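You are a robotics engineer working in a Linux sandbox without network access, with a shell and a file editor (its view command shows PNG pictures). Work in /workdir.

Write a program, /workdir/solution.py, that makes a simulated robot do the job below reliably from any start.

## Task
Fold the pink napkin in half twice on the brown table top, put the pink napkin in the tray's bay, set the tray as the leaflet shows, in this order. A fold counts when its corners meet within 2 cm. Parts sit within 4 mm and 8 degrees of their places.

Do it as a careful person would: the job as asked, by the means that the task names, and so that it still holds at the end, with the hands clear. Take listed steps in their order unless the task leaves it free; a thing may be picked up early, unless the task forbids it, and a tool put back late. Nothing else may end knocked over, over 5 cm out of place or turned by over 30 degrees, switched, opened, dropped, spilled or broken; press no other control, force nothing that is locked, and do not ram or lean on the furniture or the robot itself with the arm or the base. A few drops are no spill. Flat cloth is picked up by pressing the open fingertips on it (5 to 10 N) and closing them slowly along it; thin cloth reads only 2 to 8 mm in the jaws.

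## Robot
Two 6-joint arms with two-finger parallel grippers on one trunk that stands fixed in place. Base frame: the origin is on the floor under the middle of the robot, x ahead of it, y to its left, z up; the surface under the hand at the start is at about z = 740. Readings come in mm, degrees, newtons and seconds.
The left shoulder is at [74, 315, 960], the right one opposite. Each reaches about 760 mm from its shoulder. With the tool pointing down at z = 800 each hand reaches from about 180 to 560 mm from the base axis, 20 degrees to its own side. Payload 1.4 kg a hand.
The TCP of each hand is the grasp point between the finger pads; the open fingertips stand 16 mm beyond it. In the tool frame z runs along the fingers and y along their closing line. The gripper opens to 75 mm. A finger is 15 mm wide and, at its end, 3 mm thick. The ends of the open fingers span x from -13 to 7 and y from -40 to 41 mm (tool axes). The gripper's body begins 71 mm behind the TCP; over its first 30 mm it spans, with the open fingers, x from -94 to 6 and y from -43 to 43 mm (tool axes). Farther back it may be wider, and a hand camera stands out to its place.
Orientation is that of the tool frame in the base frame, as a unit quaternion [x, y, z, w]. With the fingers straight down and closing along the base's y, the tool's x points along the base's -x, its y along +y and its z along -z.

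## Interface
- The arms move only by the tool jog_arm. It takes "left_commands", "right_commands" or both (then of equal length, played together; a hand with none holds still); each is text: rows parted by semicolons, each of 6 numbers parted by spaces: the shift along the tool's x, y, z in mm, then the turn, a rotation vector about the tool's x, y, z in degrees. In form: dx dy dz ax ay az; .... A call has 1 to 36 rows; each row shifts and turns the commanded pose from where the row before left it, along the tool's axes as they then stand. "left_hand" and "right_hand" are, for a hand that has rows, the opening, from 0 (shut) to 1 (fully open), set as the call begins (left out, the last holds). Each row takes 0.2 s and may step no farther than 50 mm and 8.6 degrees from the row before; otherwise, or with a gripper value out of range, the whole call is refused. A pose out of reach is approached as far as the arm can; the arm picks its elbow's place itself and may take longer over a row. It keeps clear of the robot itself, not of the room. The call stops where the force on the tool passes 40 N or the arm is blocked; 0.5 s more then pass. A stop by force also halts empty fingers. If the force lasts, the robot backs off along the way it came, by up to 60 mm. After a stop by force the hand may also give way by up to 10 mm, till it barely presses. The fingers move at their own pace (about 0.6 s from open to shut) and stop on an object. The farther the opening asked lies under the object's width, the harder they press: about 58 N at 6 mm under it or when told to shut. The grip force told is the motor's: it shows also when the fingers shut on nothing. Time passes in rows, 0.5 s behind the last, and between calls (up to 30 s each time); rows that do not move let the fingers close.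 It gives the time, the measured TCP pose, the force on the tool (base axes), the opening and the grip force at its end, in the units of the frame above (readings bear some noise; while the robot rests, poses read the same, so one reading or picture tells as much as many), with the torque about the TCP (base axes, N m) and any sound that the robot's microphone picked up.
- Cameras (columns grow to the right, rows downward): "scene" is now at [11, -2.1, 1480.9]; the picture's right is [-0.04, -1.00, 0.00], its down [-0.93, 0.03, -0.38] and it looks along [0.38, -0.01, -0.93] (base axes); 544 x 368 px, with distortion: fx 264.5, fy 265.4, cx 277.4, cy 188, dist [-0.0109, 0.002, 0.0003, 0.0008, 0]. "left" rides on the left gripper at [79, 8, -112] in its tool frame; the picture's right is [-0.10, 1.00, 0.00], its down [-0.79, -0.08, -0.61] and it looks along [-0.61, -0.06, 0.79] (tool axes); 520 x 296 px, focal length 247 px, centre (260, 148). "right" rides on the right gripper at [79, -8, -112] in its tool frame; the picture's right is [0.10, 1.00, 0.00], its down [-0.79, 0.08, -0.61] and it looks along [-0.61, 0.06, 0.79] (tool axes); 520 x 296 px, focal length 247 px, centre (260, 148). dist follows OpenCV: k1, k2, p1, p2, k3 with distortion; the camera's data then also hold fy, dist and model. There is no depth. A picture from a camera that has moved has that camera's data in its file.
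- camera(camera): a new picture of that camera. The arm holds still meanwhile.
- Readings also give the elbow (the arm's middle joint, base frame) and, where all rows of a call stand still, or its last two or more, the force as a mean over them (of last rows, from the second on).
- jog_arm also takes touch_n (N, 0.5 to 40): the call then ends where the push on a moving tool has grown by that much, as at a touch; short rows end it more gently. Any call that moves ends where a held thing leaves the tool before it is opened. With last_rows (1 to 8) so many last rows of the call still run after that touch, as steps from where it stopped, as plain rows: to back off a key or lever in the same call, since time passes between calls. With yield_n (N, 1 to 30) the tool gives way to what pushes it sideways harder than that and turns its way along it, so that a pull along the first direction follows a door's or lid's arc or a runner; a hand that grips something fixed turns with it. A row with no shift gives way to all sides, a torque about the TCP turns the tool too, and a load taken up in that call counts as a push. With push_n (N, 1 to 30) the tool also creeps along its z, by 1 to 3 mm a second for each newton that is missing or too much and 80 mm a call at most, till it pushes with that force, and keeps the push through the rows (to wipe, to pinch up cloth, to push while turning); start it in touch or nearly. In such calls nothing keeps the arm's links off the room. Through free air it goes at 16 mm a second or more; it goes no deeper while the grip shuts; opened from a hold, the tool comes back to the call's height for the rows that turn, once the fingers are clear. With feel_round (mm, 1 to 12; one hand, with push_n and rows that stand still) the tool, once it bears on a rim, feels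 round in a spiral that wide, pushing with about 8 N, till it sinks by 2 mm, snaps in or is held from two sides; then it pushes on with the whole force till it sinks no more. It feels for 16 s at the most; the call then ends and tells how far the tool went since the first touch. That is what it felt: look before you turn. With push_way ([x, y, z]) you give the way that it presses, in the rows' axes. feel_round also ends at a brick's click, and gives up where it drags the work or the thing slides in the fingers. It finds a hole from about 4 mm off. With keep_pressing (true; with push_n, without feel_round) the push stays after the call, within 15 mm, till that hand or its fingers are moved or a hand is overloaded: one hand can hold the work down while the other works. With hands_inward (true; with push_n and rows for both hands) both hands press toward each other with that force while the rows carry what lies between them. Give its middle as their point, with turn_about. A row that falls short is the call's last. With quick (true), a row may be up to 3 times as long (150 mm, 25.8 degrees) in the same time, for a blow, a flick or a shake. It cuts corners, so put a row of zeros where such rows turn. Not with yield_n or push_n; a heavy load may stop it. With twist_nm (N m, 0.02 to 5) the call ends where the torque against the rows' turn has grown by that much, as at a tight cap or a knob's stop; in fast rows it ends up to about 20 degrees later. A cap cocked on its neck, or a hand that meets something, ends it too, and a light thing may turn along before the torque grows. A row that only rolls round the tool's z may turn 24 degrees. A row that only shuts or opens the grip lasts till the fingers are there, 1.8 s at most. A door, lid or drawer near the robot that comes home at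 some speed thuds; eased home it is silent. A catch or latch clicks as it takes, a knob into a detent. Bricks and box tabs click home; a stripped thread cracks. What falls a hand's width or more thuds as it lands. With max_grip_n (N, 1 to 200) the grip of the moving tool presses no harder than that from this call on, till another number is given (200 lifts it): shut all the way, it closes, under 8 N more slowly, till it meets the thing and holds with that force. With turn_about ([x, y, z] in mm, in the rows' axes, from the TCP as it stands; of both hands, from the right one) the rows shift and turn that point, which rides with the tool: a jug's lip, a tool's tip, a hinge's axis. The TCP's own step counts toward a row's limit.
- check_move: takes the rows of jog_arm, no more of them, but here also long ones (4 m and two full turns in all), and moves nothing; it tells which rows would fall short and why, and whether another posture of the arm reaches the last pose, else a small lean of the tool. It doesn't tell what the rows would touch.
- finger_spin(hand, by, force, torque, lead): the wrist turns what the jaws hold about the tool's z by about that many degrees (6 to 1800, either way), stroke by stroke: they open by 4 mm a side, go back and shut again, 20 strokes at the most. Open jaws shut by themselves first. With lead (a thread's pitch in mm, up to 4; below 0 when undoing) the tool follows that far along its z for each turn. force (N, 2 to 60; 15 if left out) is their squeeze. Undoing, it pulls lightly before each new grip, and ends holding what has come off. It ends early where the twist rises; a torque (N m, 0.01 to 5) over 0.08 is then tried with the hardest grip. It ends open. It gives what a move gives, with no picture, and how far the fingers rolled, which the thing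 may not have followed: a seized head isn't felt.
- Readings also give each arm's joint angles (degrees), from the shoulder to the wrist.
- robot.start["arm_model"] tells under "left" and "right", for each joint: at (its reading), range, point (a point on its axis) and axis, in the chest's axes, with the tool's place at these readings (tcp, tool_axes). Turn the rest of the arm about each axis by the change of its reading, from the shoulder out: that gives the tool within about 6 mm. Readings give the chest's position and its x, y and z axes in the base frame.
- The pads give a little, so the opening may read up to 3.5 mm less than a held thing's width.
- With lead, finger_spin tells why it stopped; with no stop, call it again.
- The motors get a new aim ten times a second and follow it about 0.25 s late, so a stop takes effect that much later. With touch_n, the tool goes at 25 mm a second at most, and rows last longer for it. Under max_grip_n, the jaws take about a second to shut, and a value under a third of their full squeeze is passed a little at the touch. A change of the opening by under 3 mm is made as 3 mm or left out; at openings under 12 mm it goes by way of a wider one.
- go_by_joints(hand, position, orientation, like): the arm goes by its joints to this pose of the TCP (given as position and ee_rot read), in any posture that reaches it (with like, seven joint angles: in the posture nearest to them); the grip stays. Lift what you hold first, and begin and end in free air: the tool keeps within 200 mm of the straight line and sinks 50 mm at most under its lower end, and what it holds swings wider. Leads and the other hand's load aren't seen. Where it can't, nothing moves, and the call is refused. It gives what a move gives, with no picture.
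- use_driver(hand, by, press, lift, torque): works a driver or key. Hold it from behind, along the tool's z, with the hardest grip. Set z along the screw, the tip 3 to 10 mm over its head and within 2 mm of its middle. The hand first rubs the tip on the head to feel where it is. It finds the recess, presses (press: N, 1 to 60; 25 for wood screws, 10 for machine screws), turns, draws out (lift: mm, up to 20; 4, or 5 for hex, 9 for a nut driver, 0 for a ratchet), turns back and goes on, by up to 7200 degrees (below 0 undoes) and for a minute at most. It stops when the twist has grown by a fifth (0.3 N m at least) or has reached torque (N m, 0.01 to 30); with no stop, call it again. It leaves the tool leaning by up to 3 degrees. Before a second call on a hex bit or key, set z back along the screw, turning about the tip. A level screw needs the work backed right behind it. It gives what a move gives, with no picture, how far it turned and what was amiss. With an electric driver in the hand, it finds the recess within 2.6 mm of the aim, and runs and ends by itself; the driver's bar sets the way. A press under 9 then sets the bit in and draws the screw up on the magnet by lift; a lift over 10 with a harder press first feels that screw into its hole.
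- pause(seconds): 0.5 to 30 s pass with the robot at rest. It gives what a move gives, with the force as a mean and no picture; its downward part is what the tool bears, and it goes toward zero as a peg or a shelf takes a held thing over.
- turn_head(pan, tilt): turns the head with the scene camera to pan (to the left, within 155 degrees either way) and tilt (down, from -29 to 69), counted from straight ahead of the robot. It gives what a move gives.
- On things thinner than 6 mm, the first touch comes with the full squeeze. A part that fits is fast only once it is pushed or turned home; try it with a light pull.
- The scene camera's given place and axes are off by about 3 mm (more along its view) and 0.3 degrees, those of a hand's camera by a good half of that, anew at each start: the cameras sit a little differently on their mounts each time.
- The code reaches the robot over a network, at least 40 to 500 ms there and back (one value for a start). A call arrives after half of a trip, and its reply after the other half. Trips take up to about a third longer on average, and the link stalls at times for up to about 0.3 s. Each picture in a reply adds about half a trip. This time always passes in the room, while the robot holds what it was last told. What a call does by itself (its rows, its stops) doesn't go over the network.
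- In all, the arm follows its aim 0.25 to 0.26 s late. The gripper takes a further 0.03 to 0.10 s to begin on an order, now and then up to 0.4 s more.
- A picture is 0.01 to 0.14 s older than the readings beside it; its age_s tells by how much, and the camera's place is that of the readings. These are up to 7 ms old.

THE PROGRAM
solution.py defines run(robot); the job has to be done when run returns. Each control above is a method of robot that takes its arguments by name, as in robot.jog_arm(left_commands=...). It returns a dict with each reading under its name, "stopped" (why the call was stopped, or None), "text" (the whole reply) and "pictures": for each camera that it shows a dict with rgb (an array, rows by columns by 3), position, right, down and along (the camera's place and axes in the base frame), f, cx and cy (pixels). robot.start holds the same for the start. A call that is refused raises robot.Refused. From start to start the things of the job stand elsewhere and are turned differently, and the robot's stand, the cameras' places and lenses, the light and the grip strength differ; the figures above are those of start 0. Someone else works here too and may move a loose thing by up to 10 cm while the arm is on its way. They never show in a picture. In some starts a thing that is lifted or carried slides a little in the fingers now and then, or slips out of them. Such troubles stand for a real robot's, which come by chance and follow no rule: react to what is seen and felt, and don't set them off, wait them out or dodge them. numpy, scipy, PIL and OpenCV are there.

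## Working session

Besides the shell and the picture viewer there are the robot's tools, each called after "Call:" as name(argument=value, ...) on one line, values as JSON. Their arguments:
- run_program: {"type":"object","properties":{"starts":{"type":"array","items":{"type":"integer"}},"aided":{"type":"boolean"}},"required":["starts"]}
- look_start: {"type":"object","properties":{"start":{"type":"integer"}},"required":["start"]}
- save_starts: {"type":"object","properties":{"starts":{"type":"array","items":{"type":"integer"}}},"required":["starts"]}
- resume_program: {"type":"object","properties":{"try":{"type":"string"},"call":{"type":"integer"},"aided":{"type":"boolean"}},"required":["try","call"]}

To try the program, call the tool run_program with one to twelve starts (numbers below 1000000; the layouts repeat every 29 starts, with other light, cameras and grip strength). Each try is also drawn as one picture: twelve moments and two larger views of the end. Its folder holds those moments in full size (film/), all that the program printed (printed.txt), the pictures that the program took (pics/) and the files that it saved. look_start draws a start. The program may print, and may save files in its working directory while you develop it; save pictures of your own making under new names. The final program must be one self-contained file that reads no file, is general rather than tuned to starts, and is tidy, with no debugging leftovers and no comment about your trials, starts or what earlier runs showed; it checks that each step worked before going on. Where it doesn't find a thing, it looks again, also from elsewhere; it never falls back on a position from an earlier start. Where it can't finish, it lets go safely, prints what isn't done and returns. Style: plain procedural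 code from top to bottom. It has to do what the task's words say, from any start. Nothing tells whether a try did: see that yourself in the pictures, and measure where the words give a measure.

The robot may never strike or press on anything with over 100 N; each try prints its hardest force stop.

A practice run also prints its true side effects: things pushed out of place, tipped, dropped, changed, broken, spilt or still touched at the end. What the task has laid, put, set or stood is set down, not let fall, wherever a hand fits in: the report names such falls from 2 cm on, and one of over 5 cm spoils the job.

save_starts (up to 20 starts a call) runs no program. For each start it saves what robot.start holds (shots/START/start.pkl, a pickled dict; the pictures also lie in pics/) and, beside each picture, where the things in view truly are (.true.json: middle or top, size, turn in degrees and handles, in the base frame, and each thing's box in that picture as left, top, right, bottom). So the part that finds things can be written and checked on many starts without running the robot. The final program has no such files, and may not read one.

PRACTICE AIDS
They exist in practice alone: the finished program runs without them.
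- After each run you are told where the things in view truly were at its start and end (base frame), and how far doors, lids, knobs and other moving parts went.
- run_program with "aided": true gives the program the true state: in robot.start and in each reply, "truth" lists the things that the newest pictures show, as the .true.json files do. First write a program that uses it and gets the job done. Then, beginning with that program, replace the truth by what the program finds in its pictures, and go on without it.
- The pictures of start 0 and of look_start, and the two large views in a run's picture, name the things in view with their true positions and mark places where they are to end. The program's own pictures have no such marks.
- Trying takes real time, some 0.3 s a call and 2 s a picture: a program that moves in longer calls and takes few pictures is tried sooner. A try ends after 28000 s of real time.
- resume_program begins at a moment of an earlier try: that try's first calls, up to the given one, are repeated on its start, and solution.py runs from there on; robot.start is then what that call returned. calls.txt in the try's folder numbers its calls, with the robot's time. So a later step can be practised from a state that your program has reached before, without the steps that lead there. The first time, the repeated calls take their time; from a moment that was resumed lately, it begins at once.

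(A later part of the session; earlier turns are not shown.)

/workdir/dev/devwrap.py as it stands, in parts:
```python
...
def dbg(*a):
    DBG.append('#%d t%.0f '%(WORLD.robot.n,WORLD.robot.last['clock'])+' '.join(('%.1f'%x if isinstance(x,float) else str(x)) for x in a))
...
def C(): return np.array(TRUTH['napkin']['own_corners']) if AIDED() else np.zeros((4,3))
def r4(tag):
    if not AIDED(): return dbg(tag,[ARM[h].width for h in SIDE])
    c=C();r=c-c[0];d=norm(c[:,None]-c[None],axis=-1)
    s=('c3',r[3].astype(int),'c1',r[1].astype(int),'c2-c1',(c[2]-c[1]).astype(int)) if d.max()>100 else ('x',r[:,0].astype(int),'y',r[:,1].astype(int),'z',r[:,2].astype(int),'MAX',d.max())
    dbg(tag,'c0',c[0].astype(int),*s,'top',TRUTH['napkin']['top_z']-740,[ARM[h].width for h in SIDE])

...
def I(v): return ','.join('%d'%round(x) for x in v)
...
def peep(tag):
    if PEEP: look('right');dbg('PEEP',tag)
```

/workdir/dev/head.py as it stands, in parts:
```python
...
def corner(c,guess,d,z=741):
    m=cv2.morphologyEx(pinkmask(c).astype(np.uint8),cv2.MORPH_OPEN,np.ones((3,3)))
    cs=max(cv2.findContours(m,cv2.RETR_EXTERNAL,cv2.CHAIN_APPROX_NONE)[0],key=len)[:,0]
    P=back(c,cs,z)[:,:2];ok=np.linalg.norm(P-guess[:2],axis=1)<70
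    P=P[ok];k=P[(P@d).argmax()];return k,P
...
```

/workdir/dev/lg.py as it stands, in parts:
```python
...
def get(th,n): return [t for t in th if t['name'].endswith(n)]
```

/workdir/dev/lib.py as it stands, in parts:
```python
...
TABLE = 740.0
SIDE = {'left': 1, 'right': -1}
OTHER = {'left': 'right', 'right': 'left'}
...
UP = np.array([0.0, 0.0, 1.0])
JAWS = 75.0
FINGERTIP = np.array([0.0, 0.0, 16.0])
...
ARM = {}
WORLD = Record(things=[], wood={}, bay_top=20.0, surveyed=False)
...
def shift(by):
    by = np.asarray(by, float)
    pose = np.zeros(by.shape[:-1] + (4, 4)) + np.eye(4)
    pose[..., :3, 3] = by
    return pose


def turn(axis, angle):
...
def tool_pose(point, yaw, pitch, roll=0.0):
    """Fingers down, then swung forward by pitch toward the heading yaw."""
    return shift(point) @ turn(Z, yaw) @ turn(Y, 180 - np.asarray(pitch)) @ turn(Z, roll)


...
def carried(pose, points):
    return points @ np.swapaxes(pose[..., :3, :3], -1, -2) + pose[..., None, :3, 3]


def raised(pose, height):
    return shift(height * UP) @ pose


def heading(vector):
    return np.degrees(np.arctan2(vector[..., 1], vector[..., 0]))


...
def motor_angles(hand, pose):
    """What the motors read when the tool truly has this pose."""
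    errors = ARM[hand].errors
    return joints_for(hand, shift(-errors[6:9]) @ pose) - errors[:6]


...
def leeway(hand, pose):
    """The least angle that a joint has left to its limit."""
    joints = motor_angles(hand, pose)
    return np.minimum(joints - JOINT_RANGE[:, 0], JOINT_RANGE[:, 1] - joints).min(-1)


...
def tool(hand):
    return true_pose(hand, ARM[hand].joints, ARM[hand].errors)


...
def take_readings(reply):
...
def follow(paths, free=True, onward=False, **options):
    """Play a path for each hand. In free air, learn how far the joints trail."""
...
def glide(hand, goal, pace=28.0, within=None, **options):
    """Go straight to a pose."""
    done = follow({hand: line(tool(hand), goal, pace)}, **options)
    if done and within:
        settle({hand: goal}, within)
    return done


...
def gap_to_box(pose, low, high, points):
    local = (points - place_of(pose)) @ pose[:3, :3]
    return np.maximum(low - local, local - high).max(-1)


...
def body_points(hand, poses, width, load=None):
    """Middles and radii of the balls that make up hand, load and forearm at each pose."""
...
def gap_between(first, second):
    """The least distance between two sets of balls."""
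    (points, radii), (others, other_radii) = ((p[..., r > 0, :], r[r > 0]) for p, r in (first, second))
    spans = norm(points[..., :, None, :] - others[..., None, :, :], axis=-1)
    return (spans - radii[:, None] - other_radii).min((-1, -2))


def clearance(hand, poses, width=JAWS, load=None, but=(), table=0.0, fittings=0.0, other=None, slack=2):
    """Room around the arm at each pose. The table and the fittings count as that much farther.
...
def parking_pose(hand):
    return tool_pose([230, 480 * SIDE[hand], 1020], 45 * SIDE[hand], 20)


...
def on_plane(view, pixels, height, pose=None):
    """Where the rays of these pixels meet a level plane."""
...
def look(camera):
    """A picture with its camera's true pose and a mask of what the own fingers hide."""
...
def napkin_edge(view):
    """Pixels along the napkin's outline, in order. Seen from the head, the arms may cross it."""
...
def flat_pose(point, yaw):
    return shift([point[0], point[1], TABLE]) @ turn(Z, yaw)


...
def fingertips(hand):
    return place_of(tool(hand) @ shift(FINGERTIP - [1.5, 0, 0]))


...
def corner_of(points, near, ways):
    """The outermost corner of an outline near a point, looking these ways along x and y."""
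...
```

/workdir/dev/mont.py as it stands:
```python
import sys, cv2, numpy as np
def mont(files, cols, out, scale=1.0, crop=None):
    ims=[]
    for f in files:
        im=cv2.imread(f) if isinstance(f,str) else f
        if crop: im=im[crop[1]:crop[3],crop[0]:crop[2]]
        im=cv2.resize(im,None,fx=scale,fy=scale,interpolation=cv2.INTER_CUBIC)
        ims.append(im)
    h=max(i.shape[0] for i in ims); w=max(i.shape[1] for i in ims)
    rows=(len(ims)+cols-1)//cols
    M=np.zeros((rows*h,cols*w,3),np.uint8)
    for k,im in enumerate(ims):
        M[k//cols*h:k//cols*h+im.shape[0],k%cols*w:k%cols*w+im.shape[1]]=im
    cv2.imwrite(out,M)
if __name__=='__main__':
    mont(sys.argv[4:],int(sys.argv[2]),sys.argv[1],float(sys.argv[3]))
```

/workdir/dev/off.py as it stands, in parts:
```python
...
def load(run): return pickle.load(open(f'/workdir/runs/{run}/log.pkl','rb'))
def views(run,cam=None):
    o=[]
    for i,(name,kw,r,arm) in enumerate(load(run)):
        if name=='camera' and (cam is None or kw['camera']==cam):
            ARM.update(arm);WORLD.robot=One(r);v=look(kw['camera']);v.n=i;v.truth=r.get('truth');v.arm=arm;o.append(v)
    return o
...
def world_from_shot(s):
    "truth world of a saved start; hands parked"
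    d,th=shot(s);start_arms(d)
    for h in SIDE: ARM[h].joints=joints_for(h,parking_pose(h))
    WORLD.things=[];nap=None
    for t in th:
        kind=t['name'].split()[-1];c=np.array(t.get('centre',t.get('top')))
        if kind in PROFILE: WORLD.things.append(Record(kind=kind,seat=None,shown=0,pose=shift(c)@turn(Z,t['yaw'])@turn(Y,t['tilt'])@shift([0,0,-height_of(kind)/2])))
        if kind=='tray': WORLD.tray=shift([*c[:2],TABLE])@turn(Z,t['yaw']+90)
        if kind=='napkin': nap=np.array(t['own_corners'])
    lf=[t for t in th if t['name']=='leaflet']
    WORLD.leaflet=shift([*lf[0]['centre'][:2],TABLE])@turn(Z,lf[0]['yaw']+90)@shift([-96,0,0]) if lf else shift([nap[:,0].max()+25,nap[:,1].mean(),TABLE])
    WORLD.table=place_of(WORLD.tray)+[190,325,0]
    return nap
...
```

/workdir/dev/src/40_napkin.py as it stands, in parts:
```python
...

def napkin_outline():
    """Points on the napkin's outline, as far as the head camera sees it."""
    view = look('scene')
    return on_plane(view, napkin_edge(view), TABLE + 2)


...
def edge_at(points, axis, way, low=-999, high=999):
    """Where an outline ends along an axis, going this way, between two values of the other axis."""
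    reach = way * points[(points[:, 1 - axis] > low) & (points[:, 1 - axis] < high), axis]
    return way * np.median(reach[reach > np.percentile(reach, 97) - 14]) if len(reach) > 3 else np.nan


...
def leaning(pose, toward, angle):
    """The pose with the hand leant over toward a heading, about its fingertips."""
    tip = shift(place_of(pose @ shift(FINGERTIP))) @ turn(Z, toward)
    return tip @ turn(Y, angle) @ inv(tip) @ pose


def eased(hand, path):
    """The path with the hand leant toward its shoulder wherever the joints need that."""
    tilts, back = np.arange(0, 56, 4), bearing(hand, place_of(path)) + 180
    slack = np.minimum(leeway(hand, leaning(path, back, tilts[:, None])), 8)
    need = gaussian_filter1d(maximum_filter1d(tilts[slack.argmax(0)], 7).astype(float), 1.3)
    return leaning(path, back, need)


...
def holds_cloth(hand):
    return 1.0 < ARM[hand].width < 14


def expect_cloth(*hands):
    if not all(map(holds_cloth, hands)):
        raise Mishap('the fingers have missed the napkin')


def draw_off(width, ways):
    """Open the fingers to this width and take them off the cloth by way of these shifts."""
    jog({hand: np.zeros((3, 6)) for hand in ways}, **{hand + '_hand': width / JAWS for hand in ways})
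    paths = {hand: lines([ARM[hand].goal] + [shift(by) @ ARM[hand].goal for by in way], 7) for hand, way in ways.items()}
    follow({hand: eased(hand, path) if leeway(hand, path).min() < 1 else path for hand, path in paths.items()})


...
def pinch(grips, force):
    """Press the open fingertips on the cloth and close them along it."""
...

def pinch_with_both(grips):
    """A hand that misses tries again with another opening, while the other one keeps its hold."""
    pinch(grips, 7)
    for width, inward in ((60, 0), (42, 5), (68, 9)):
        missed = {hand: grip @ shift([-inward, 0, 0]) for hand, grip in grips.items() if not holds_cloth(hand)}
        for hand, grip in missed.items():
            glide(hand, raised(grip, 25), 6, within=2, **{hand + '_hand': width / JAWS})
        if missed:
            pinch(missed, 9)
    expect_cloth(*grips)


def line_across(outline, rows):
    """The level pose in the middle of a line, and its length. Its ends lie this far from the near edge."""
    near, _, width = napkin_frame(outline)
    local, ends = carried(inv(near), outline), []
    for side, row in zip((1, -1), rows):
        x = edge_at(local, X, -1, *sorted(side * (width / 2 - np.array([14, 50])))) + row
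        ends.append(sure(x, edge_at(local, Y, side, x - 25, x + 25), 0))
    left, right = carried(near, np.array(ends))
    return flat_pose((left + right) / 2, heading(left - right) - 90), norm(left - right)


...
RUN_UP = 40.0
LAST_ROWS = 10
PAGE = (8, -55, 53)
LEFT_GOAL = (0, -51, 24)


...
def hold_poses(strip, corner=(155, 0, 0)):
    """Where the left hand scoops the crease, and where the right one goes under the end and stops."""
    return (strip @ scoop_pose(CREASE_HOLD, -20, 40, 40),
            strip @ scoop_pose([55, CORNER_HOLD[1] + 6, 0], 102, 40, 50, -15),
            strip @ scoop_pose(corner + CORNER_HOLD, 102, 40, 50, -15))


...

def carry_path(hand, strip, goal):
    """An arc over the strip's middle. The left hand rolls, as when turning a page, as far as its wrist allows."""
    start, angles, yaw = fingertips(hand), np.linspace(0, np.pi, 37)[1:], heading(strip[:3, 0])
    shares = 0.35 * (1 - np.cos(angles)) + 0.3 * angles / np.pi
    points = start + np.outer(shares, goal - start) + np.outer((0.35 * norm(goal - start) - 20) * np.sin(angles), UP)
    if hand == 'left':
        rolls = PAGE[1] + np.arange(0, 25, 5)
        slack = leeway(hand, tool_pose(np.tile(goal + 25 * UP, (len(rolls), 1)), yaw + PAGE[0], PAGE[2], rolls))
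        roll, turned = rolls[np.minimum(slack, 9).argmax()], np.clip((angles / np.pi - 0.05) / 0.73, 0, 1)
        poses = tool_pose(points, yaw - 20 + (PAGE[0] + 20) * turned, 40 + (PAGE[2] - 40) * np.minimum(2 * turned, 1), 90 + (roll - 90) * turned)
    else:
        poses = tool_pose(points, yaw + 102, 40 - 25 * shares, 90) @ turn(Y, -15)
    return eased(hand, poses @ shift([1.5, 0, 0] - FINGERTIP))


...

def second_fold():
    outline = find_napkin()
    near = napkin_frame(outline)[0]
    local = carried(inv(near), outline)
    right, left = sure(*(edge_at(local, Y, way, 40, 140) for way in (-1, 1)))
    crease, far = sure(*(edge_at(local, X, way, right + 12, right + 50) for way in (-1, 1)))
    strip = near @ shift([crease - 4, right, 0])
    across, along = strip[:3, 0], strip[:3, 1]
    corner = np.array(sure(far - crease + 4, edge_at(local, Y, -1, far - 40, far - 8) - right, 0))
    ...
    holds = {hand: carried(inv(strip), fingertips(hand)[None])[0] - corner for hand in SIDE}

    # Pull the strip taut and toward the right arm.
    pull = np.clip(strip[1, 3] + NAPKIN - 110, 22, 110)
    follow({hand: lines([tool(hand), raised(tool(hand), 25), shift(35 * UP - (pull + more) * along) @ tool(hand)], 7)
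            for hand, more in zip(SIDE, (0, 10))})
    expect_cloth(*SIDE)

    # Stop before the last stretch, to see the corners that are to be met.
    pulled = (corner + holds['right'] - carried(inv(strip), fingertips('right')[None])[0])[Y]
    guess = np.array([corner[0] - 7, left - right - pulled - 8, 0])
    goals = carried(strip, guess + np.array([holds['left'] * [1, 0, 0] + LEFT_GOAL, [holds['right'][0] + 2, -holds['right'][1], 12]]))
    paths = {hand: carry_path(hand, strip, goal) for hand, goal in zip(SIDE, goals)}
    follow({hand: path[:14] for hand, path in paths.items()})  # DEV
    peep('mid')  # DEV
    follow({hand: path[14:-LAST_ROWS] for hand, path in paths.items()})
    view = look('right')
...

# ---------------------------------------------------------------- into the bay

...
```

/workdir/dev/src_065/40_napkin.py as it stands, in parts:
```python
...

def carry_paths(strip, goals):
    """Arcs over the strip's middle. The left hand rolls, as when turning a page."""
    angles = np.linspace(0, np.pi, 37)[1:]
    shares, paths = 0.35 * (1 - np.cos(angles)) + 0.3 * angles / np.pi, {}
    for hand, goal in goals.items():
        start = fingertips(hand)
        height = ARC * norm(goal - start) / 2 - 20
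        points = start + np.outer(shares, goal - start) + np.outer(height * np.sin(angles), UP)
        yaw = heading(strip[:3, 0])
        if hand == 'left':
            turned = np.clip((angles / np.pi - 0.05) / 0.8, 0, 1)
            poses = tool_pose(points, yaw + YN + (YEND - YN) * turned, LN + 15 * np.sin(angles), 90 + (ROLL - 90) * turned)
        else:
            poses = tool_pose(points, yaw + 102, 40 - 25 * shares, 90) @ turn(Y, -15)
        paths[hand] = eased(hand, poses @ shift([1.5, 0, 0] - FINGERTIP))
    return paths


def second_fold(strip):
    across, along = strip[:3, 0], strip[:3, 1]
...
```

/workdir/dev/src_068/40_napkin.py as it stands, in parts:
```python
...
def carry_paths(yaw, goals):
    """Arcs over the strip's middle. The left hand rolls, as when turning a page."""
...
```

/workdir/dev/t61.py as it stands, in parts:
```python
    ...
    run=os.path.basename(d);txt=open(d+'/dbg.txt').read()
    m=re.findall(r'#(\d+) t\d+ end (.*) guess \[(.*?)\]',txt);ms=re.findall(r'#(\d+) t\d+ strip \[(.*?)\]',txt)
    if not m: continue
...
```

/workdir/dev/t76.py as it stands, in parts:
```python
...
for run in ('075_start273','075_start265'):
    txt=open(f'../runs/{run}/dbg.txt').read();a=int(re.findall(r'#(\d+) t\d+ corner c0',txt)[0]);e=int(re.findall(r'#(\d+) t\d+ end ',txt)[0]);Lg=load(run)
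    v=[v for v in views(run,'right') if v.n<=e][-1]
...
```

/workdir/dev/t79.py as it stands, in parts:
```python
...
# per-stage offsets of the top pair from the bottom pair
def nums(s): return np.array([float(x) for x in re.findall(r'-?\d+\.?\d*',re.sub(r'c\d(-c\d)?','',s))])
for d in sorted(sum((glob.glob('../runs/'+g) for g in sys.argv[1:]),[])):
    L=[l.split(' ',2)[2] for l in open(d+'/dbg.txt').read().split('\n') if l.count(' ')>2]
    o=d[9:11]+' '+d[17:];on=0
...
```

View /tmp/m1.png

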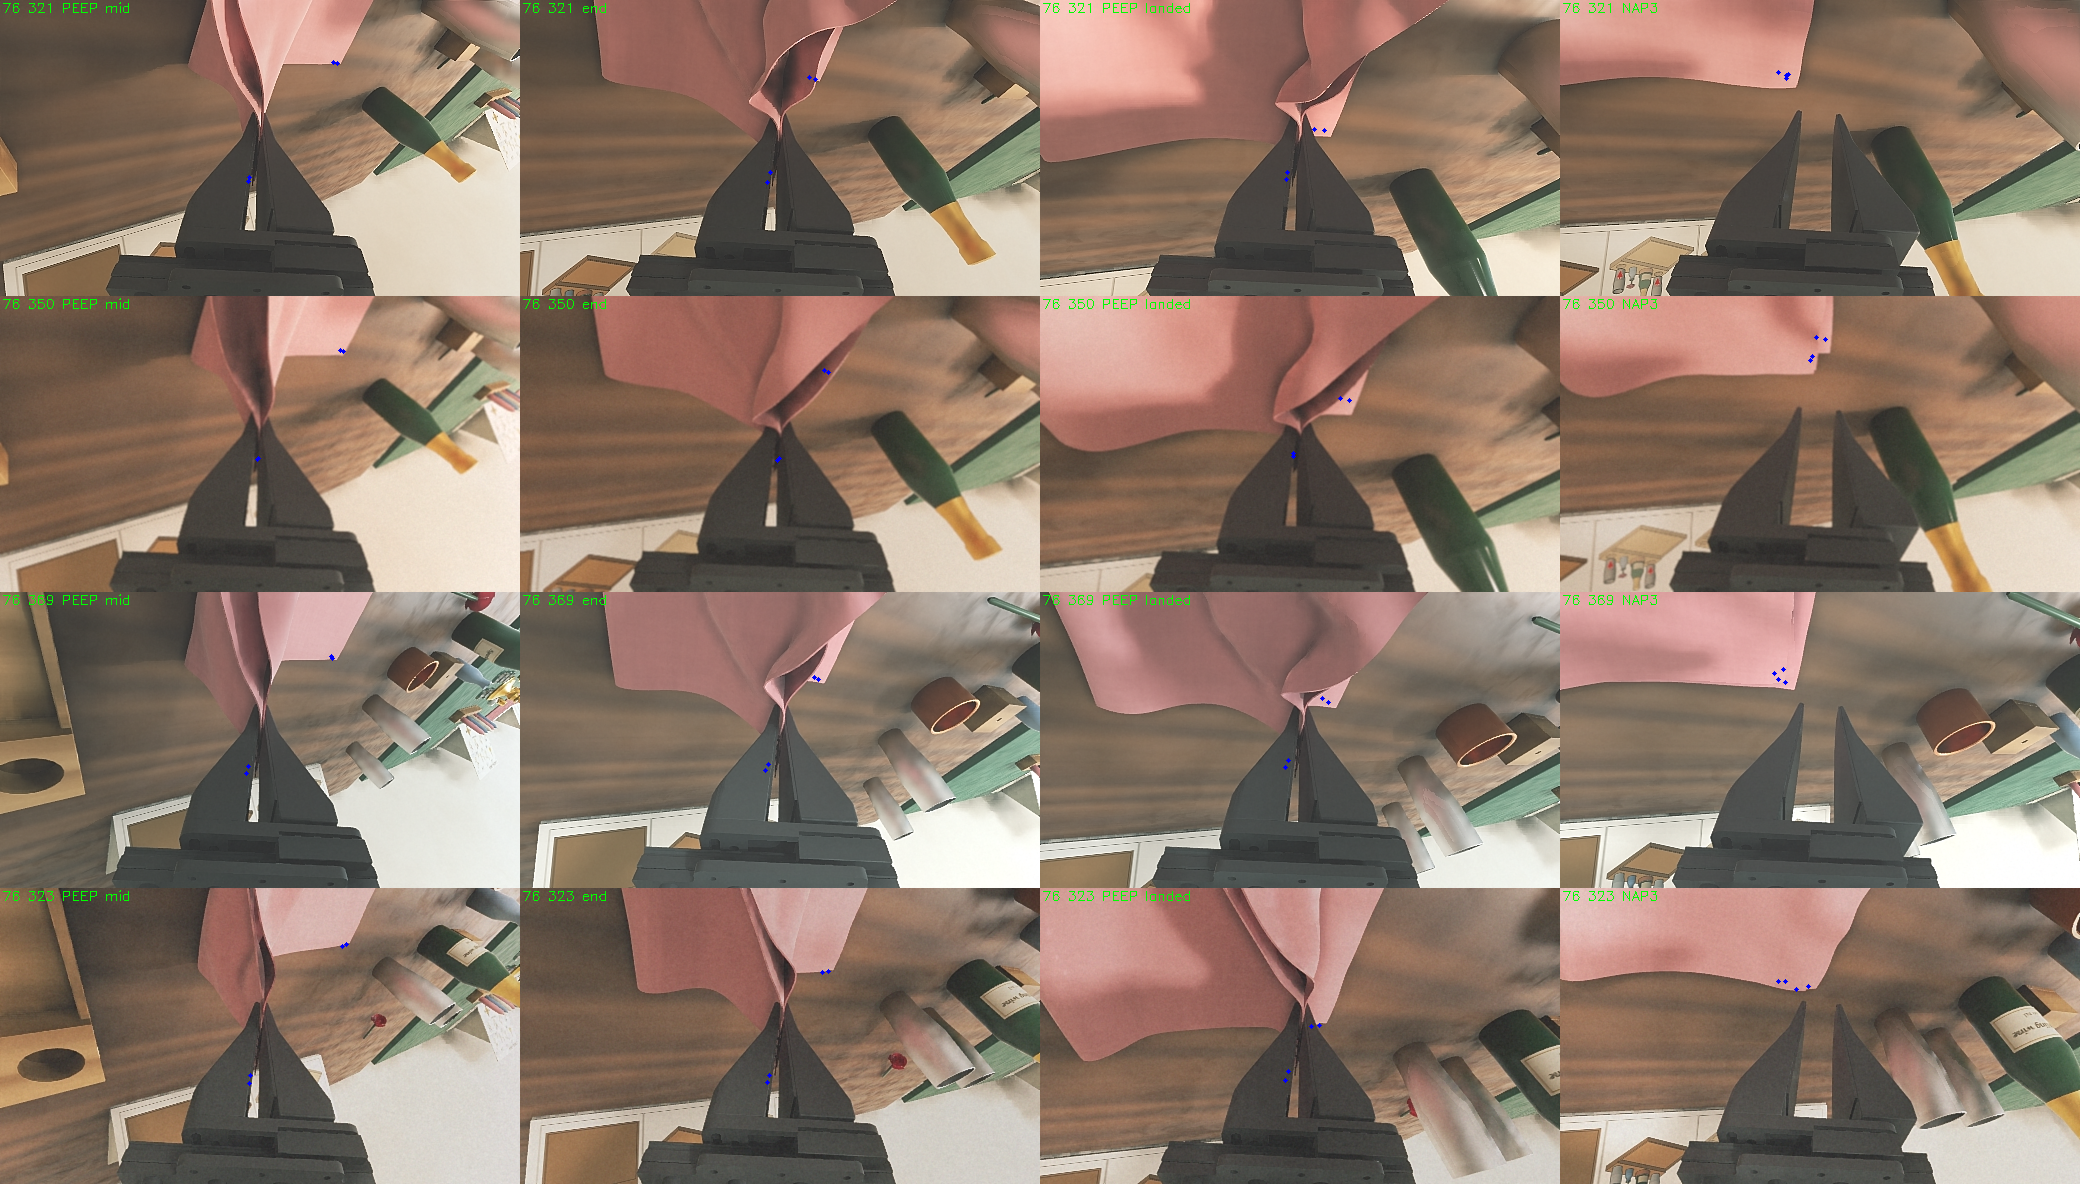

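View /tmp/m2.png

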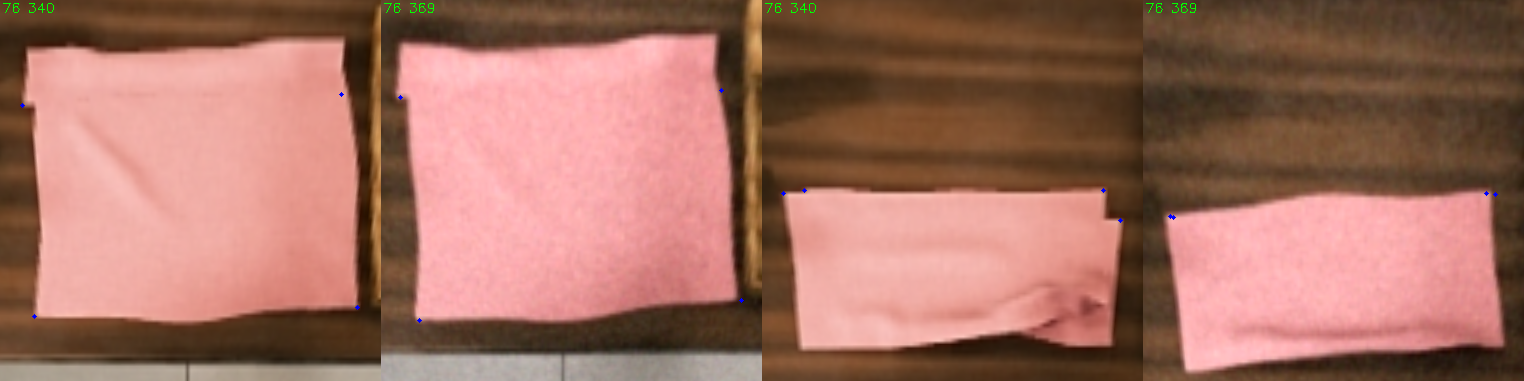

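```bash
cd /workdir/dev; cat > t80.py <<'E'
from off import *
import glob,re,os
def nums(s): return np.array([float(x) for x in re.findall(r'-?\d+\.?\d*',re.sub(r'c\d(-c\d)?','',s))])
R=[]
for d in sorted(sum((glob.glob('../runs/'+g) for g in sys.argv[1:]),[])):
    run=os.path.basename(d);txt=open(d+'/dbg.txt').read()
    if ' landed c0' not in txt: continue
    st=nums(re.findall(r' strip (\[.*?\])',txt)[-1]);strip=flat_pose(st,st[2]);world_from_shot(2);WORLD.table=np.array([640,-50,740.])
    en=re.findall(r' end (.*)',txt)[-1];guess=np.r_[nums(en.split('guess')[1])[:2],0];h=nums(en.split('holds')[1])
    vs=views(run,'right');o=[]
    def at(tag): n=int(re.findall(r'#(\d+) t\d+ '+tag,txt)[-1]);return [v for v in vs if v.n<=n][-1]
    def cs(v): return carried(inv(strip),np.array([t for t in v.truth if t['name'].endswith('napkin')][0]['own_corners']))
    v=at('PEEP mid');det=corner_of(carried(inv(strip),on_plane(v,napkin_edge(v),TABLE+2)),guess,(1,1));c=cs(v);b=(c[0]+c[3])/2
    w=at('PEEP landed');ARM.update(w.arm);ARM['right'].joints=w.joints;tip=carried(inv(strip),fingertips('right')[None])[0];c2=cs(w);b2=(c2[0]+c2[3])/2;t2=(c2[1]+c2[2])/2
    res=t2-b2
    # what the landing error would have been with the tip at det + (hold x, -hold y)
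    f=lambda ref: (res+ref+[h[2],-h[3],0]-tip)[:2]
    R.append(np.r_[f(det),f(guess),(det-b)[:2],(b2-b)[:2]]);print(run,re.findall('VAR (.*)',txt)[-1:],R[-1].round())
R=np.array(R);print('mid xy, guess xy, det-true, moved');print(np.median(R,0).round(1),R.std(0).round(1))
E
python3 t80.py '076*'; cat > t81.py <<'E'
from off import *
Lg=load('076_start369');world_from_shot(21);WORLD.things=[]
for i in (124,126,127,128,131):
    name,kw,r,arm=Lg[i];ARM.update(copy.deepcopy(arm));take_readings(r);P=tool('left')
    pts,rad=body_points('left',P,4);g=gap_to_box(np.eye(4), [-200, -430, 850], [160, 430, 872], pts)-rad
    print(i,name,fingertips('left').round(),ARM['left'].joints.round(),'plate',g.min().round(),pts[g.argmin()].round(),'hands',gap_between((pts,rad),body_points('right',tool('right'),4)).round(),clearance('left',P[None],4,table=20,other=parking_pose('right')))
E
python3 t81.py
```

```text
076_start321 ['A'] [ -7. -36.  -3. -34.   1.  11.  -1.   9.]
076_start323 ['N1'] [ -8. -35.  -2. -37.  -4.   6.   0.  -1.]
076_start331 ['N3'] [ -7. -36.  -4. -41.   8.   8.  -2.   9.]
076_start338 ['N1'] [-17. -27. -25. -28.   4.   1.   1.  -1.]
076_start343 ['N3'] [ -4. -36.   4. -45.   1.   7.  -3.   8.]
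076_start350 ['A'] [ -8. -50.  -7. -53.   6.   6.  -4.  18.]
076_start352 ['N1'] [-13. -29. -20. -32.   5.  11.   1.  -1.]
076_start360 ['N3'] [ -6. -30.  -7. -34.  11.  11.   1.  -1.]
076_start367 ['N1'] [-11. -29.  -0. -37.  12.   7.   1.  -0.]
076_start369 ['A'] [ -7. -33. -10. -30.   3.  13.  -1.   5.]
076_start372 ['N3'] [ -2. -30.   6. -40.   0.   9.  -2.   4.]
mid xy, guess xy, det-true, moved
[ -7.4 -33.   -3.7 -36.7   3.9   8.1  -0.6   4.1] [3.9 6.  8.9 6.9 4.7 3.1 1.8 5.6]
124 jog_arm [384.  -6. 815.] [ 62.  33. 139. -47. 146.  97.] plate 7.0 [206.  58. 922.] hands 54.0 [7.]
126 jog_arm [387.  18. 798.] [ 61.  42. 143. -63. 148. 109.] plate -10.0 [183. 105. 905.] hands 44.0 [-10.2]
127 go_by_joints [387.  20. 797.] [ 61.  42. 143. -63. 149. 109.] plate -10.0 [183. 105. 905.] hands 44.0 [-10.1]
128 go_by_joints [387.  20. 797.] [ 61.  42. 143. -63. 149. 109.] plate -10.0 [183. 105. 905.] hands 45.0 [-10.2]
131 jog_arm [388.  19. 797.] [ 61.  42. 143. -63. 149. 109.] plate -11.0 [183. 106. 904.] hands 44.0 [-10.8]
```

```bash
cd /workdir/dev; cat > t82.py <<'E'
import glob,re,sys,numpy as np
def nums(s): return np.array([float(x) for x in re.findall(r'-?\d+\.?\d*',re.sub(r'c\d(-c\d)?','',s))])
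N=0;G=[]
for d in sorted(sum((glob.glob('../runs/'+g) for g in sys.argv[1:]),[])):
    try: L=[l.split(' ',2)[2] for l in open(d+'/dbg.txt').read().split('\n') if l.count(' ')>2]
    except: continue
    seq=[]
    for l in L:
        t=l.split()[0]
        if t=='pinched': seq.append(tuple(nums(l)[-2:].tolist()))
        if t in('NAP1','NAP2'):
            n=nums(l[4:]);N+=1
            if len(n)<12: continue
            g=max(np.hypot(n[3],n[4]),np.hypot(n[9],n[10]))
            if t=='NAP2': G.append(g)
            if len(seq)>1 or (t=='NAP2' and g>11): print(d[8:],t,seq,n[3:5],n[9:11])
            seq=[]
print(N,len(G),np.percentile(G,[50,80,90]))
E
python3 t82.py '06[5-9]*' '07*'
```

```text
066_start116 NAP2 [(1.7, 2.3)] [-3. -8.] [ -6. -10.]
066_start117 NAP2 [(2.2, 2.3)] [-31.  -7.] [-30.  -6.]
066_start121 NAP2 [(2.2, 2.2)] [-13. -30.] [-3. -7.]
066_start130 NAP2 [(2.2, 2.2)] [  9. -11.] [  2. -14.]
066_start138 NAP2 [(2.2, 2.2)] [ 1. -8.] [ -6. -15.]
066_start142 NAP2 [(2.2, 2.2)] [-30. -10.] [ 0. -8.]
068_start145 NAP2 [(2.2, 1.9)] [-1. -5.] [ -2. -11.]
068_start146 NAP1 [(1.9, 0.0), (2.4, 1.9)] [-180.   24.] [-210.   35.]
068_start146 NAP2 [(2.4, 0.0), (2.2, 1.9)] [ 7. -8.] [  9. -13.]
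068_start148 NAP2 [(0.0, 2.3), (1.4, 2.6)] [-15.  24.] [36. 10.]
068_start150 NAP2 [(0.0, 2.2), (2.2, 0.0), (2.2, 3.0)] [94. 11.] [136.   7.]
068_start152 NAP2 [(2.2, 2.3)] [ 5. -5.] [ -1. -11.]
068_start171 NAP2 [(2.3, 2.3)] [ 2. -5.] [ -2. -11.]
069_start12 NAP2 [(1.8, 2.3)] [ 7. -3.] [ -1. -11.]
069_start160 NAP2 [(0.0, 2.3), (1.7, 2.3), (1.7, 0.0), (1.7, 1.7)] [125.  -9.] [194.  -2.]
069_start18 NAP2 [(1.7, 2.3)] [ 2. -8.] [ -3. -13.]
070_start181 NAP2 [(2.0, 2.2)] [ 0. -5.] [ -1. -12.]
070_start182 NAP2 [(2.2, 2.2)] [ 2. -4.] [ -2. -11.]
070_start188 NAP2 [(2.2, 2.2)] [-33.  11.] [-1.  7.]
070_start191 NAP2 [(1.6, 1.9)] [ 3. -5.] [ -2. -12.]
070_start196 NAP2 [(2.3, 2.3)] [  1. -10.] [-13. -17.]
074_start203 NAP1 [(1.8, 1.8), (1.8, 2.0), (1.5, 2.2), (1.8, 1.8), (2.2, 1.8)] [-186.    6.] [-200.    5.]
074_start204 NAP1 [(2.3, 2.0), (2.3, 2.0), (2.3, 2.0), (2.3, 2.0), (2.0, 2.0)] [-169.   -7.] [-206.   10.]
074_start204 NAP2 [(2.0, 2.0)] [-28. -27.] [-14. -11.]
074_start210 NAP1 [(2.4, 2.1), (2.4, 2.4), (2.1, 2.4), (2.1, 2.4), (1.8, 2.4)] [-148.  -22.] [-210.   12.]
074_start210 NAP2 [(0.6, 3.0), (2.7, 3.0)] [140. -10.] [124.  -4.]
074_start213 NAP2 [(2.2, 2.2)] [ 2. -7.] [ -1. -12.]
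074_start215 NAP2 [(1.9, 2.2)] [ 2. -5.] [ -3. -11.]
074_start217 NAP1 [(8.3, 1.8), (1.8, 1.8), (2.3, 1.8), (2.1, 2.3), (2.3, 2.3)] [-163.    9.] [-220.   -3.]
074_start217 NAP2 [(2.3, 2.3)] [147.  -1.] [ -5. -35.]
074_start224 NAP1 [(2.2, 1.8), (2.2, 1.8), (2.4, 2.2), (1.8, 2.2), (2.2, 2.2), (2.2, 2.2), (2.2, 2.2), (1.6, 2.2), (1.6, 2.2)] [-162.  -16.] [-205.   -4.]
074_start224 NAP2 [(0.0, 2.2), (2.7, 2.2)] [158. -30.] [105. -20.]
074_start225 NAP2 [(2.4, 2.2)] [-2. -3.] [ -3. -11.]
075_start282 NAP1 [(1.8, 0.0), (1.8, 8.2)] [-209.   12.] [-238.    9.]
075_start282 NAP2 [(1.9, 2.2)] [ 4. -6.] [ -2. -11.]
075_start302 NAP2 [(2.2, 2.0)] [ 2. -3.] [ -2. -12.]
075_start309 NAP2 [(2.1, 2.1)] [ 1. -3.] [ -1. -12.]
076_start323 NAP2 [(2.0, 2.4)] [ 2. -5.] [ -2. -12.]
076_start331 NAP2 [(2.1, 2.4)] [ 2. -4.] [ -3. -11.]
076_start338 NAP2 [(2.4, 1.9)] [ 0. -4.] [ -4. -11.]
076_start340 NAP2 [(2.3, 0.4), (2.3, 2.3)] [  3. -21.] [-30. -17.]
076_start360 NAP2 [(1.9, 2.2)] [ 1. -4.] [ -3. -11.]
076_start367 NAP2 [(2.2, 2.2)] [ 1. -4.] [ -3. -11.]
158 78 [10.44030651 13.86426787 34.57283179]
```

```bash
cd /workdir/dev; cat > t83.py <<'E'
from off import *
import glob,os
R=[]
for d in sorted(sum((glob.glob('../runs/'+g) for g in sys.argv[1:]),[])):
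    run=os.path.basename(d)
    try: Lg=load(run)
    except: continue
    ks=[i for i,(n,kw,r,a) in enumerate(Lg) if n=='jog_arm' and kw.get('push_n')==7 and 'left_hand' in kw and 'right_hand' in kw and r.get('truth')]
    for j,i in enumerate(ks[:2]):
        cs=[np.array([t for t in Lg[k][2]['truth'] if t['name'].endswith('napkin')][0]['own_corners']) for k in (i-1,i)]
        for h in SIDE:
            o=[]
            for k in (i-3,i-1,i):
                ARM.update(copy.deepcopy(Lg[k][3]));take_readings(Lg[k][2]);T=tool(h);y=T[:3,1]*np.sign(T[0,1]);o.append((np.degrees(np.arcsin(y[2])),fingertips(h),ARM[h].force[2]))
            side=np.argsort(-SIDE[h]*cs[0][:,1])[:2];side=side[np.argsort(cs[0][side,0])];dx=(cs[1]-cs[0])[side,0]
            R.append((run[1:3]+run[9:],j,h,o[0][0],o[1][0],o[2][0],o[1][1][2]-740,o[2][1][2]-740,o[2][1][0]-o[1][1][0],dx[0],dx[1],ARM[h].width,o[1][2],o[2][2]))
pickle.dump(R,open('/tmp/p.pkl','wb'))
for j in (0,1):
  for h in SIDE:
    A=np.array([r[3:] for r in R if r[1]==j and r[2]==h]);asym=(A[:,6]+A[:,7])/2
    print(j,h,len(A),'mean',A.mean(0).round(1),'\n   std',A.std(0).round(1),'corr',[round(np.corrcoef(asym,A[:,k])[0,1],2) for k in (0,1,2,3,4,5)])
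for r in R:
    if r[11]<1.3 or (r[1]==1 and abs(r[9]+r[10])>14): print(*r[:3],np.array(r[3:]))
E
python3 t83.py '068*' '069*' '070*' '075*' '076*'
```

```text
0 left 58 mean [ -0.2  -0.1  -0.4   0.1   0.   -0.9  22.4 -20.2   2.    9.2   8.3] 
   std [0.3 0.2 0.3 1.3 1.4 1.5 3.  3.3 0.3 1.9 0.5] corr [np.float64(-0.17), np.float64(0.02), np.float64(-0.09), np.float64(0.26), np.float64(0.25), np.float64(-0.09)]
0 right 58 mean [ -0.   -0.2  -0.3  -0.8  -0.8  -0.3  19.2 -19.7   2.    8.9   8.2] 
   std [0.3 0.2 0.2 1.  1.1 1.4 2.3 7.3 0.4 2.  0.6] corr [np.float64(-0.36), np.float64(0.33), np.float64(-0.04), np.float64(0.17), np.float64(0.16), np.float64(-0.22)]
1 left 58 mean [ -0.1  -0.2  -0.2  -0.4  -0.5  -0.2  20.  -16.1   2.1   8.1   8.1] 
   std [0.4 0.3 0.4 1.6 1.8 2.1 4.4 6.5 0.5 1.7 0.5] corr [np.float64(0.05), np.float64(0.16), np.float64(-0.23), np.float64(-0.0), np.float64(-0.04), np.float64(-0.27)]
1 right 58 mean [ -0.   -0.2  -0.2  -0.9  -0.9  -0.1  21.5 -11.4   2.2   8.2   8.2] 
   std [0.3 0.2 0.3 1.2 1.3 1.2 4.4 4.9 0.3 1.6 0.5] corr [np.float64(0.08), np.float64(0.1), np.float64(0.32), np.float64(-0.11), np.float64(-0.17), np.float64(0.2)]
68146 0 right [-0.5 -0.1 -0.1 -0.4 -0.4 -0.1 26.   9.   0.   9.6  9.1]
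68148 1 left [ -0.   -0.5   1.5   3.1   3.    9.3  -9.  -10.    0.   10.6   8.4]
68150 1 left [-0.4  0.4 -0.5  0.7  0.4 -4.2 14.  11.   1.   8.8  8.1]
68164 1 right [-0.  -0.3 -0.2 -1.3 -1.4  1.7 23.  -8.   2.5  8.1  7.8]
69160 1 left [ 0.2  0.  -0.6 -0.  -1.1 -2.8 22.  15.   0.   7.8  8.5]
6918 1 left [ 0.3 -0.4  0.   1.7  1.9  0.2 23.  -7.   1.7  7.7  8.5]
70196 1 right [ 0.3 -0.5 -0.2 -2.8 -2.9  1.6 53.  -6.   2.4  5.1  7.8]
75282 0 right [-0.4  0.3 -0.1  0.2 -0.1 -1.6 16.   1.   0.   8.6  8.5]
76340 1 right [ 0.1  0.6  0.8  0.5 -0.3  0.8 24.  17.   0.8  7.3  8.6]
```

```bash
cd /workdir/dev; python3 - <<'E'
p='src/40_napkin.py';s=open(p).read()
def rep(a,b):
    global s
    assert s.count(a)==1,a
    s=s.replace(a,b)
a=s.index("def pinch_with_both");b=s.index("def line_across")
s=s[:a]+'''def near_edge_by(hand):
    """Where the napkin's near edge lies, as seen by a hand that hovers over its side."""
    return edge_at(napkin_outline(hand), X, -1, *sorted(fingertips(hand)[Y] - SIDE[hand] * np.array([5, 50])))


def pinch_with_both(grips):
    """A hand that misses has dragged the cloth with one finger. It follows, and bears more on the other."""
    edges = {hand: near_edge_by(hand) for hand in SIDE}
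    pinch(grips, 7)
    for width, lean in ((50, 2.5), (42, 0), (60, 4)):
        missed = {}
        for hand in [hand for hand in SIDE if not holds_cloth(hand)]:
            glide(hand, raised(grips[hand], 25), 6, within=2, **{hand + '_hand': width / JAWS})
            dragged = 0.85 * np.nan_to_num(near_edge_by(hand) - edges[hand])
            dbg('dragged', hand, dragged)  # DEV
            missed[hand] = shift([dragged, 0, 0]) @ leaning(grips[hand], 0, lean * np.sign(dragged))
            glide(hand, raised(missed[hand], 25), 6, within=1.5)
        if missed:
            pinch(missed, 9)
    expect_cloth(*grips)


'''+s[b:]
rep('''def napkin_outline():
    """Points on the napkin's outline, as far as the head camera sees it."""
    view = look('scene')''','''def napkin_outline(camera='scene'):
    """Points on the napkin's outline, as far as a camera sees it."""
    view = look(camera)''')
rep("LAST_ROWS = 10\nPAGE = (8, -55, 53)\nLEFT_GOAL = (0, -51, 24)\n","")
a=s.index("def carry_path");b=s.index("def second_fold")
s=s[:a]+'''def carry_paths(strip, goals):
    """Arcs over the strip's middle. The left hand rolls and swings round, as when turning a page."""
    angles, yaw, points = np.linspace(0, np.pi, 37)[1:], heading(strip[:3, 0]), {}
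    shares, turned = 0.35 * (1 - np.cos(angles)) + 0.3 * angles / np.pi, np.clip((angles / np.pi - 0.05) / 0.73, 0, 1)
    for hand, goal in zip(SIDE, goals):
        way = goal - fingertips(hand)
        points[hand] = fingertips(hand) + np.outer(shares, way) + np.outer((0.35 * norm(way) - 20) * np.sin(angles), UP)
    tip = shift([1.5, 0, 0] - FINGERTIP)
    right = eased('right', tool_pose(points['right'], yaw + 102, 40 - 25 * shares, 90) @ turn(Y, -15) @ tip)
    for swing, lean, roll in ((22, 9, 146), (14, 7, 152), (7, 4, 158), (0, 2, 160), (0, 0, 145)):
        left = tool_pose(points['left'], yaw - 20 + swing * turned, 40 + lean * turned + 10 * np.sin(angles),
                         90 - roll * turned) @ tip
        if clearance('left', left[9:], 4, table=20, other=right[9:], slack=6).min() > 2:
            break
    dbg('page', swing, clearance('left', left[9:], 4, table=20, other=right[9:], slack=6).min())  # DEV
    return {'left': eased('left', left), 'right': right}


'''+s[b:]
a=s.index("    # Stop before the last stretch");b=s.index("# ---------------------------------------------------------------- into the bay")
s=s[:a]+'''    # Stop on the way up, to see the corners that are to be met.
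    pulled = (corner + holds['right'] - carried(inv(strip), fingertips('right')[None])[0])[Y]
    guess = np.array([corner[0] - 7, left - right - pulled - 6, 0])
    goals = carried(strip, guess + [holds['left'] * [1, -1, 0] + [2, -20, 24], holds['right'] * [1, -1, 0] + [4, 2, 12]])
    follow({hand: path[:14] for hand, path in carry_paths(strip, goals).items()})
    target = corner_of(carried(inv(strip), napkin_outline('right')), guess, (1, 1))
    dbg('end', target, 'guess', guess[:2], 'c', carried(inv(strip), C())[:, :2].ravel().astype(int), 'holds', holds['left'][:2], holds['right'][:2])  # DEV
    change = strip[:3, :3] @ (0 * UP if target is None else target - guess)
    changes = shift(np.outer(np.minimum(np.arange(1, 23) / 14, 1), change))
    follow({hand: changes @ path[14:] for hand, path in paths.items()})
    expect_cloth(*SIDE)
    r4('landed')  # DEV
    dbg('tips', I(fingertips('right') - C()[0]), I(fingertips('left') - C()[0]), 'miss', *[I(fingertips(h) - g - change) for h, g in zip(SIDE, goals)])  # DEV
    peep('landed')  # DEV

    # The corners stand up between the right fingers, which stroke them over as they leave.
    draw_off(14, {'left': (-32 * across + 8 * UP, -36 * across + 50 * UP)})
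    r4('alone')  # DEV
    draw_off(20, {'right': (34 * along + 3 * UP, 38 * along + 50 * UP)})
    look('right')  # DEV


'''+s[b:]
rep("    follow({hand: path[:14] for hand, path in carry_paths(strip, goals).items()})\n","    paths = carry_paths(strip, goals)\n    follow({hand: path[:14] for hand, path in paths.items()})\n")
open(p,'w').write(s)
E
./build.sh; cat > t77.py <<'E'
from off import *
world_from_shot(2);WORLD.things=[];WORLD.tray=shift([350,-420,740.]);WORLD.leaflet=shift([700,0,740.])
for x0,yaw in ((368,0),(360,5),(376,-4),(352,0),(352,6)):
  for y0 in (-270,-215):
    strip=flat_pose([x0,y0],yaw);cg,e,kg=hold_poses(strip,np.array([156,0,0.]))
    for h,g in zip(SIDE,(cg@shift([0,-20,0]),kg@shift([0,-25,0]))): ARM[h].joints=motor_angles(h,raised(g,35))
    goals=carried(strip,np.array([149,316,0])+np.array([[-132,-51,24],[-26,-29,12]]))
    P=carry_paths(strip,goals)
    apart=gap_between(*(body_points(h,P[h],4) for h in SIDE))
    print('   ',x0,yaw,y0,apart[::4].round(),[int(leeway(h,P[h]).min()) for h in SIDE],[int(clearance(h,P[h],4,table=20,other=parking_pose(OTHER[h])).min()) for h in SIDE])
E
python3 t77.py; grep -h " strip " ../runs/076*/dbg.txt | cut -c1-45
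```

```text
page 22 2.9
    368 0 -270 [38. 26. 25. 19.  8. 18. 24. 20.  9.] [8, 41] [37, 27]
page 22 2.9
    368 0 -215 [38. 26. 25. 19.  8. 18. 24. 20.  9.] [22, 21] [34, 28]
page 14 3.9
    360 5 -270 [49. 35. 32. 24. 16. 27. 30. 23. 12.] [9, 37] [17, 28]
page 22 2.9
    360 5 -215 [38. 26. 25. 19.  8. 18. 24. 20.  9.] [10, 33] [12, 28]
page 22 2.9
    376 -4 -270 [38. 26. 25. 19.  8. 18. 24. 20.  9.] [15, 32] [37, 21]
page 0 3.6
    376 -4 -215 [38. 27. 28. 21. 17. 28. 31. 22.  9.] [37, 24] [39, 28]
page 22 2.9
    352 0 -270 [38. 26. 25. 19.  8. 18. 24. 20.  9.] [14, 43] [26, 27]
page 22 2.9
    352 0 -215 [38. 26. 25. 19.  8. 18. 24. 20.  9.] [20, 31] [24, 28]
page 14 3.9
    352 6 -270 [49. 35. 33. 24. 16. 27. 47. 46. 34.] [8, 38] [-14, 28]
page 14 3.9
    352 6 -215 [38. 26. 27. 20. 12. 24. 27. 22. 11.] [12, 38] [7, 28]
#101 t249 strip [ 373.8 -191.7    1.1] corner
#102 t266 strip [ 375.5 -144.9    2.3] corner
#101 t256 strip [ 369.5 -209.7    1.1] corner
#112 t345 strip [ 379.6 -261.3    3. ] corner
#107 t265 strip [ 361.9 -159.5   -0.2] corner
#141 t327 strip [ 362.6 -162.6    1. ] corner
#200 t460 strip [ 362.6 -162.8    1. ] corner
#99 t252 strip [ 376.7 -199.4    3.1] corner 
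#102 t233 strip [ 372.9 -198.1    1.3] corner
#102 t246 strip [ 374.9 -150.6    1.5] corner
#100 t253 strip [ 369.3 -193.7    0.1] corner
#112 t333 strip [ 352.5 -256.1    1. ] corner
#95 t223 strip [ 381.8 -155.6    4.9] corner 
#96 t248 strip [ 373.1 -193.     2.1] corner 
```

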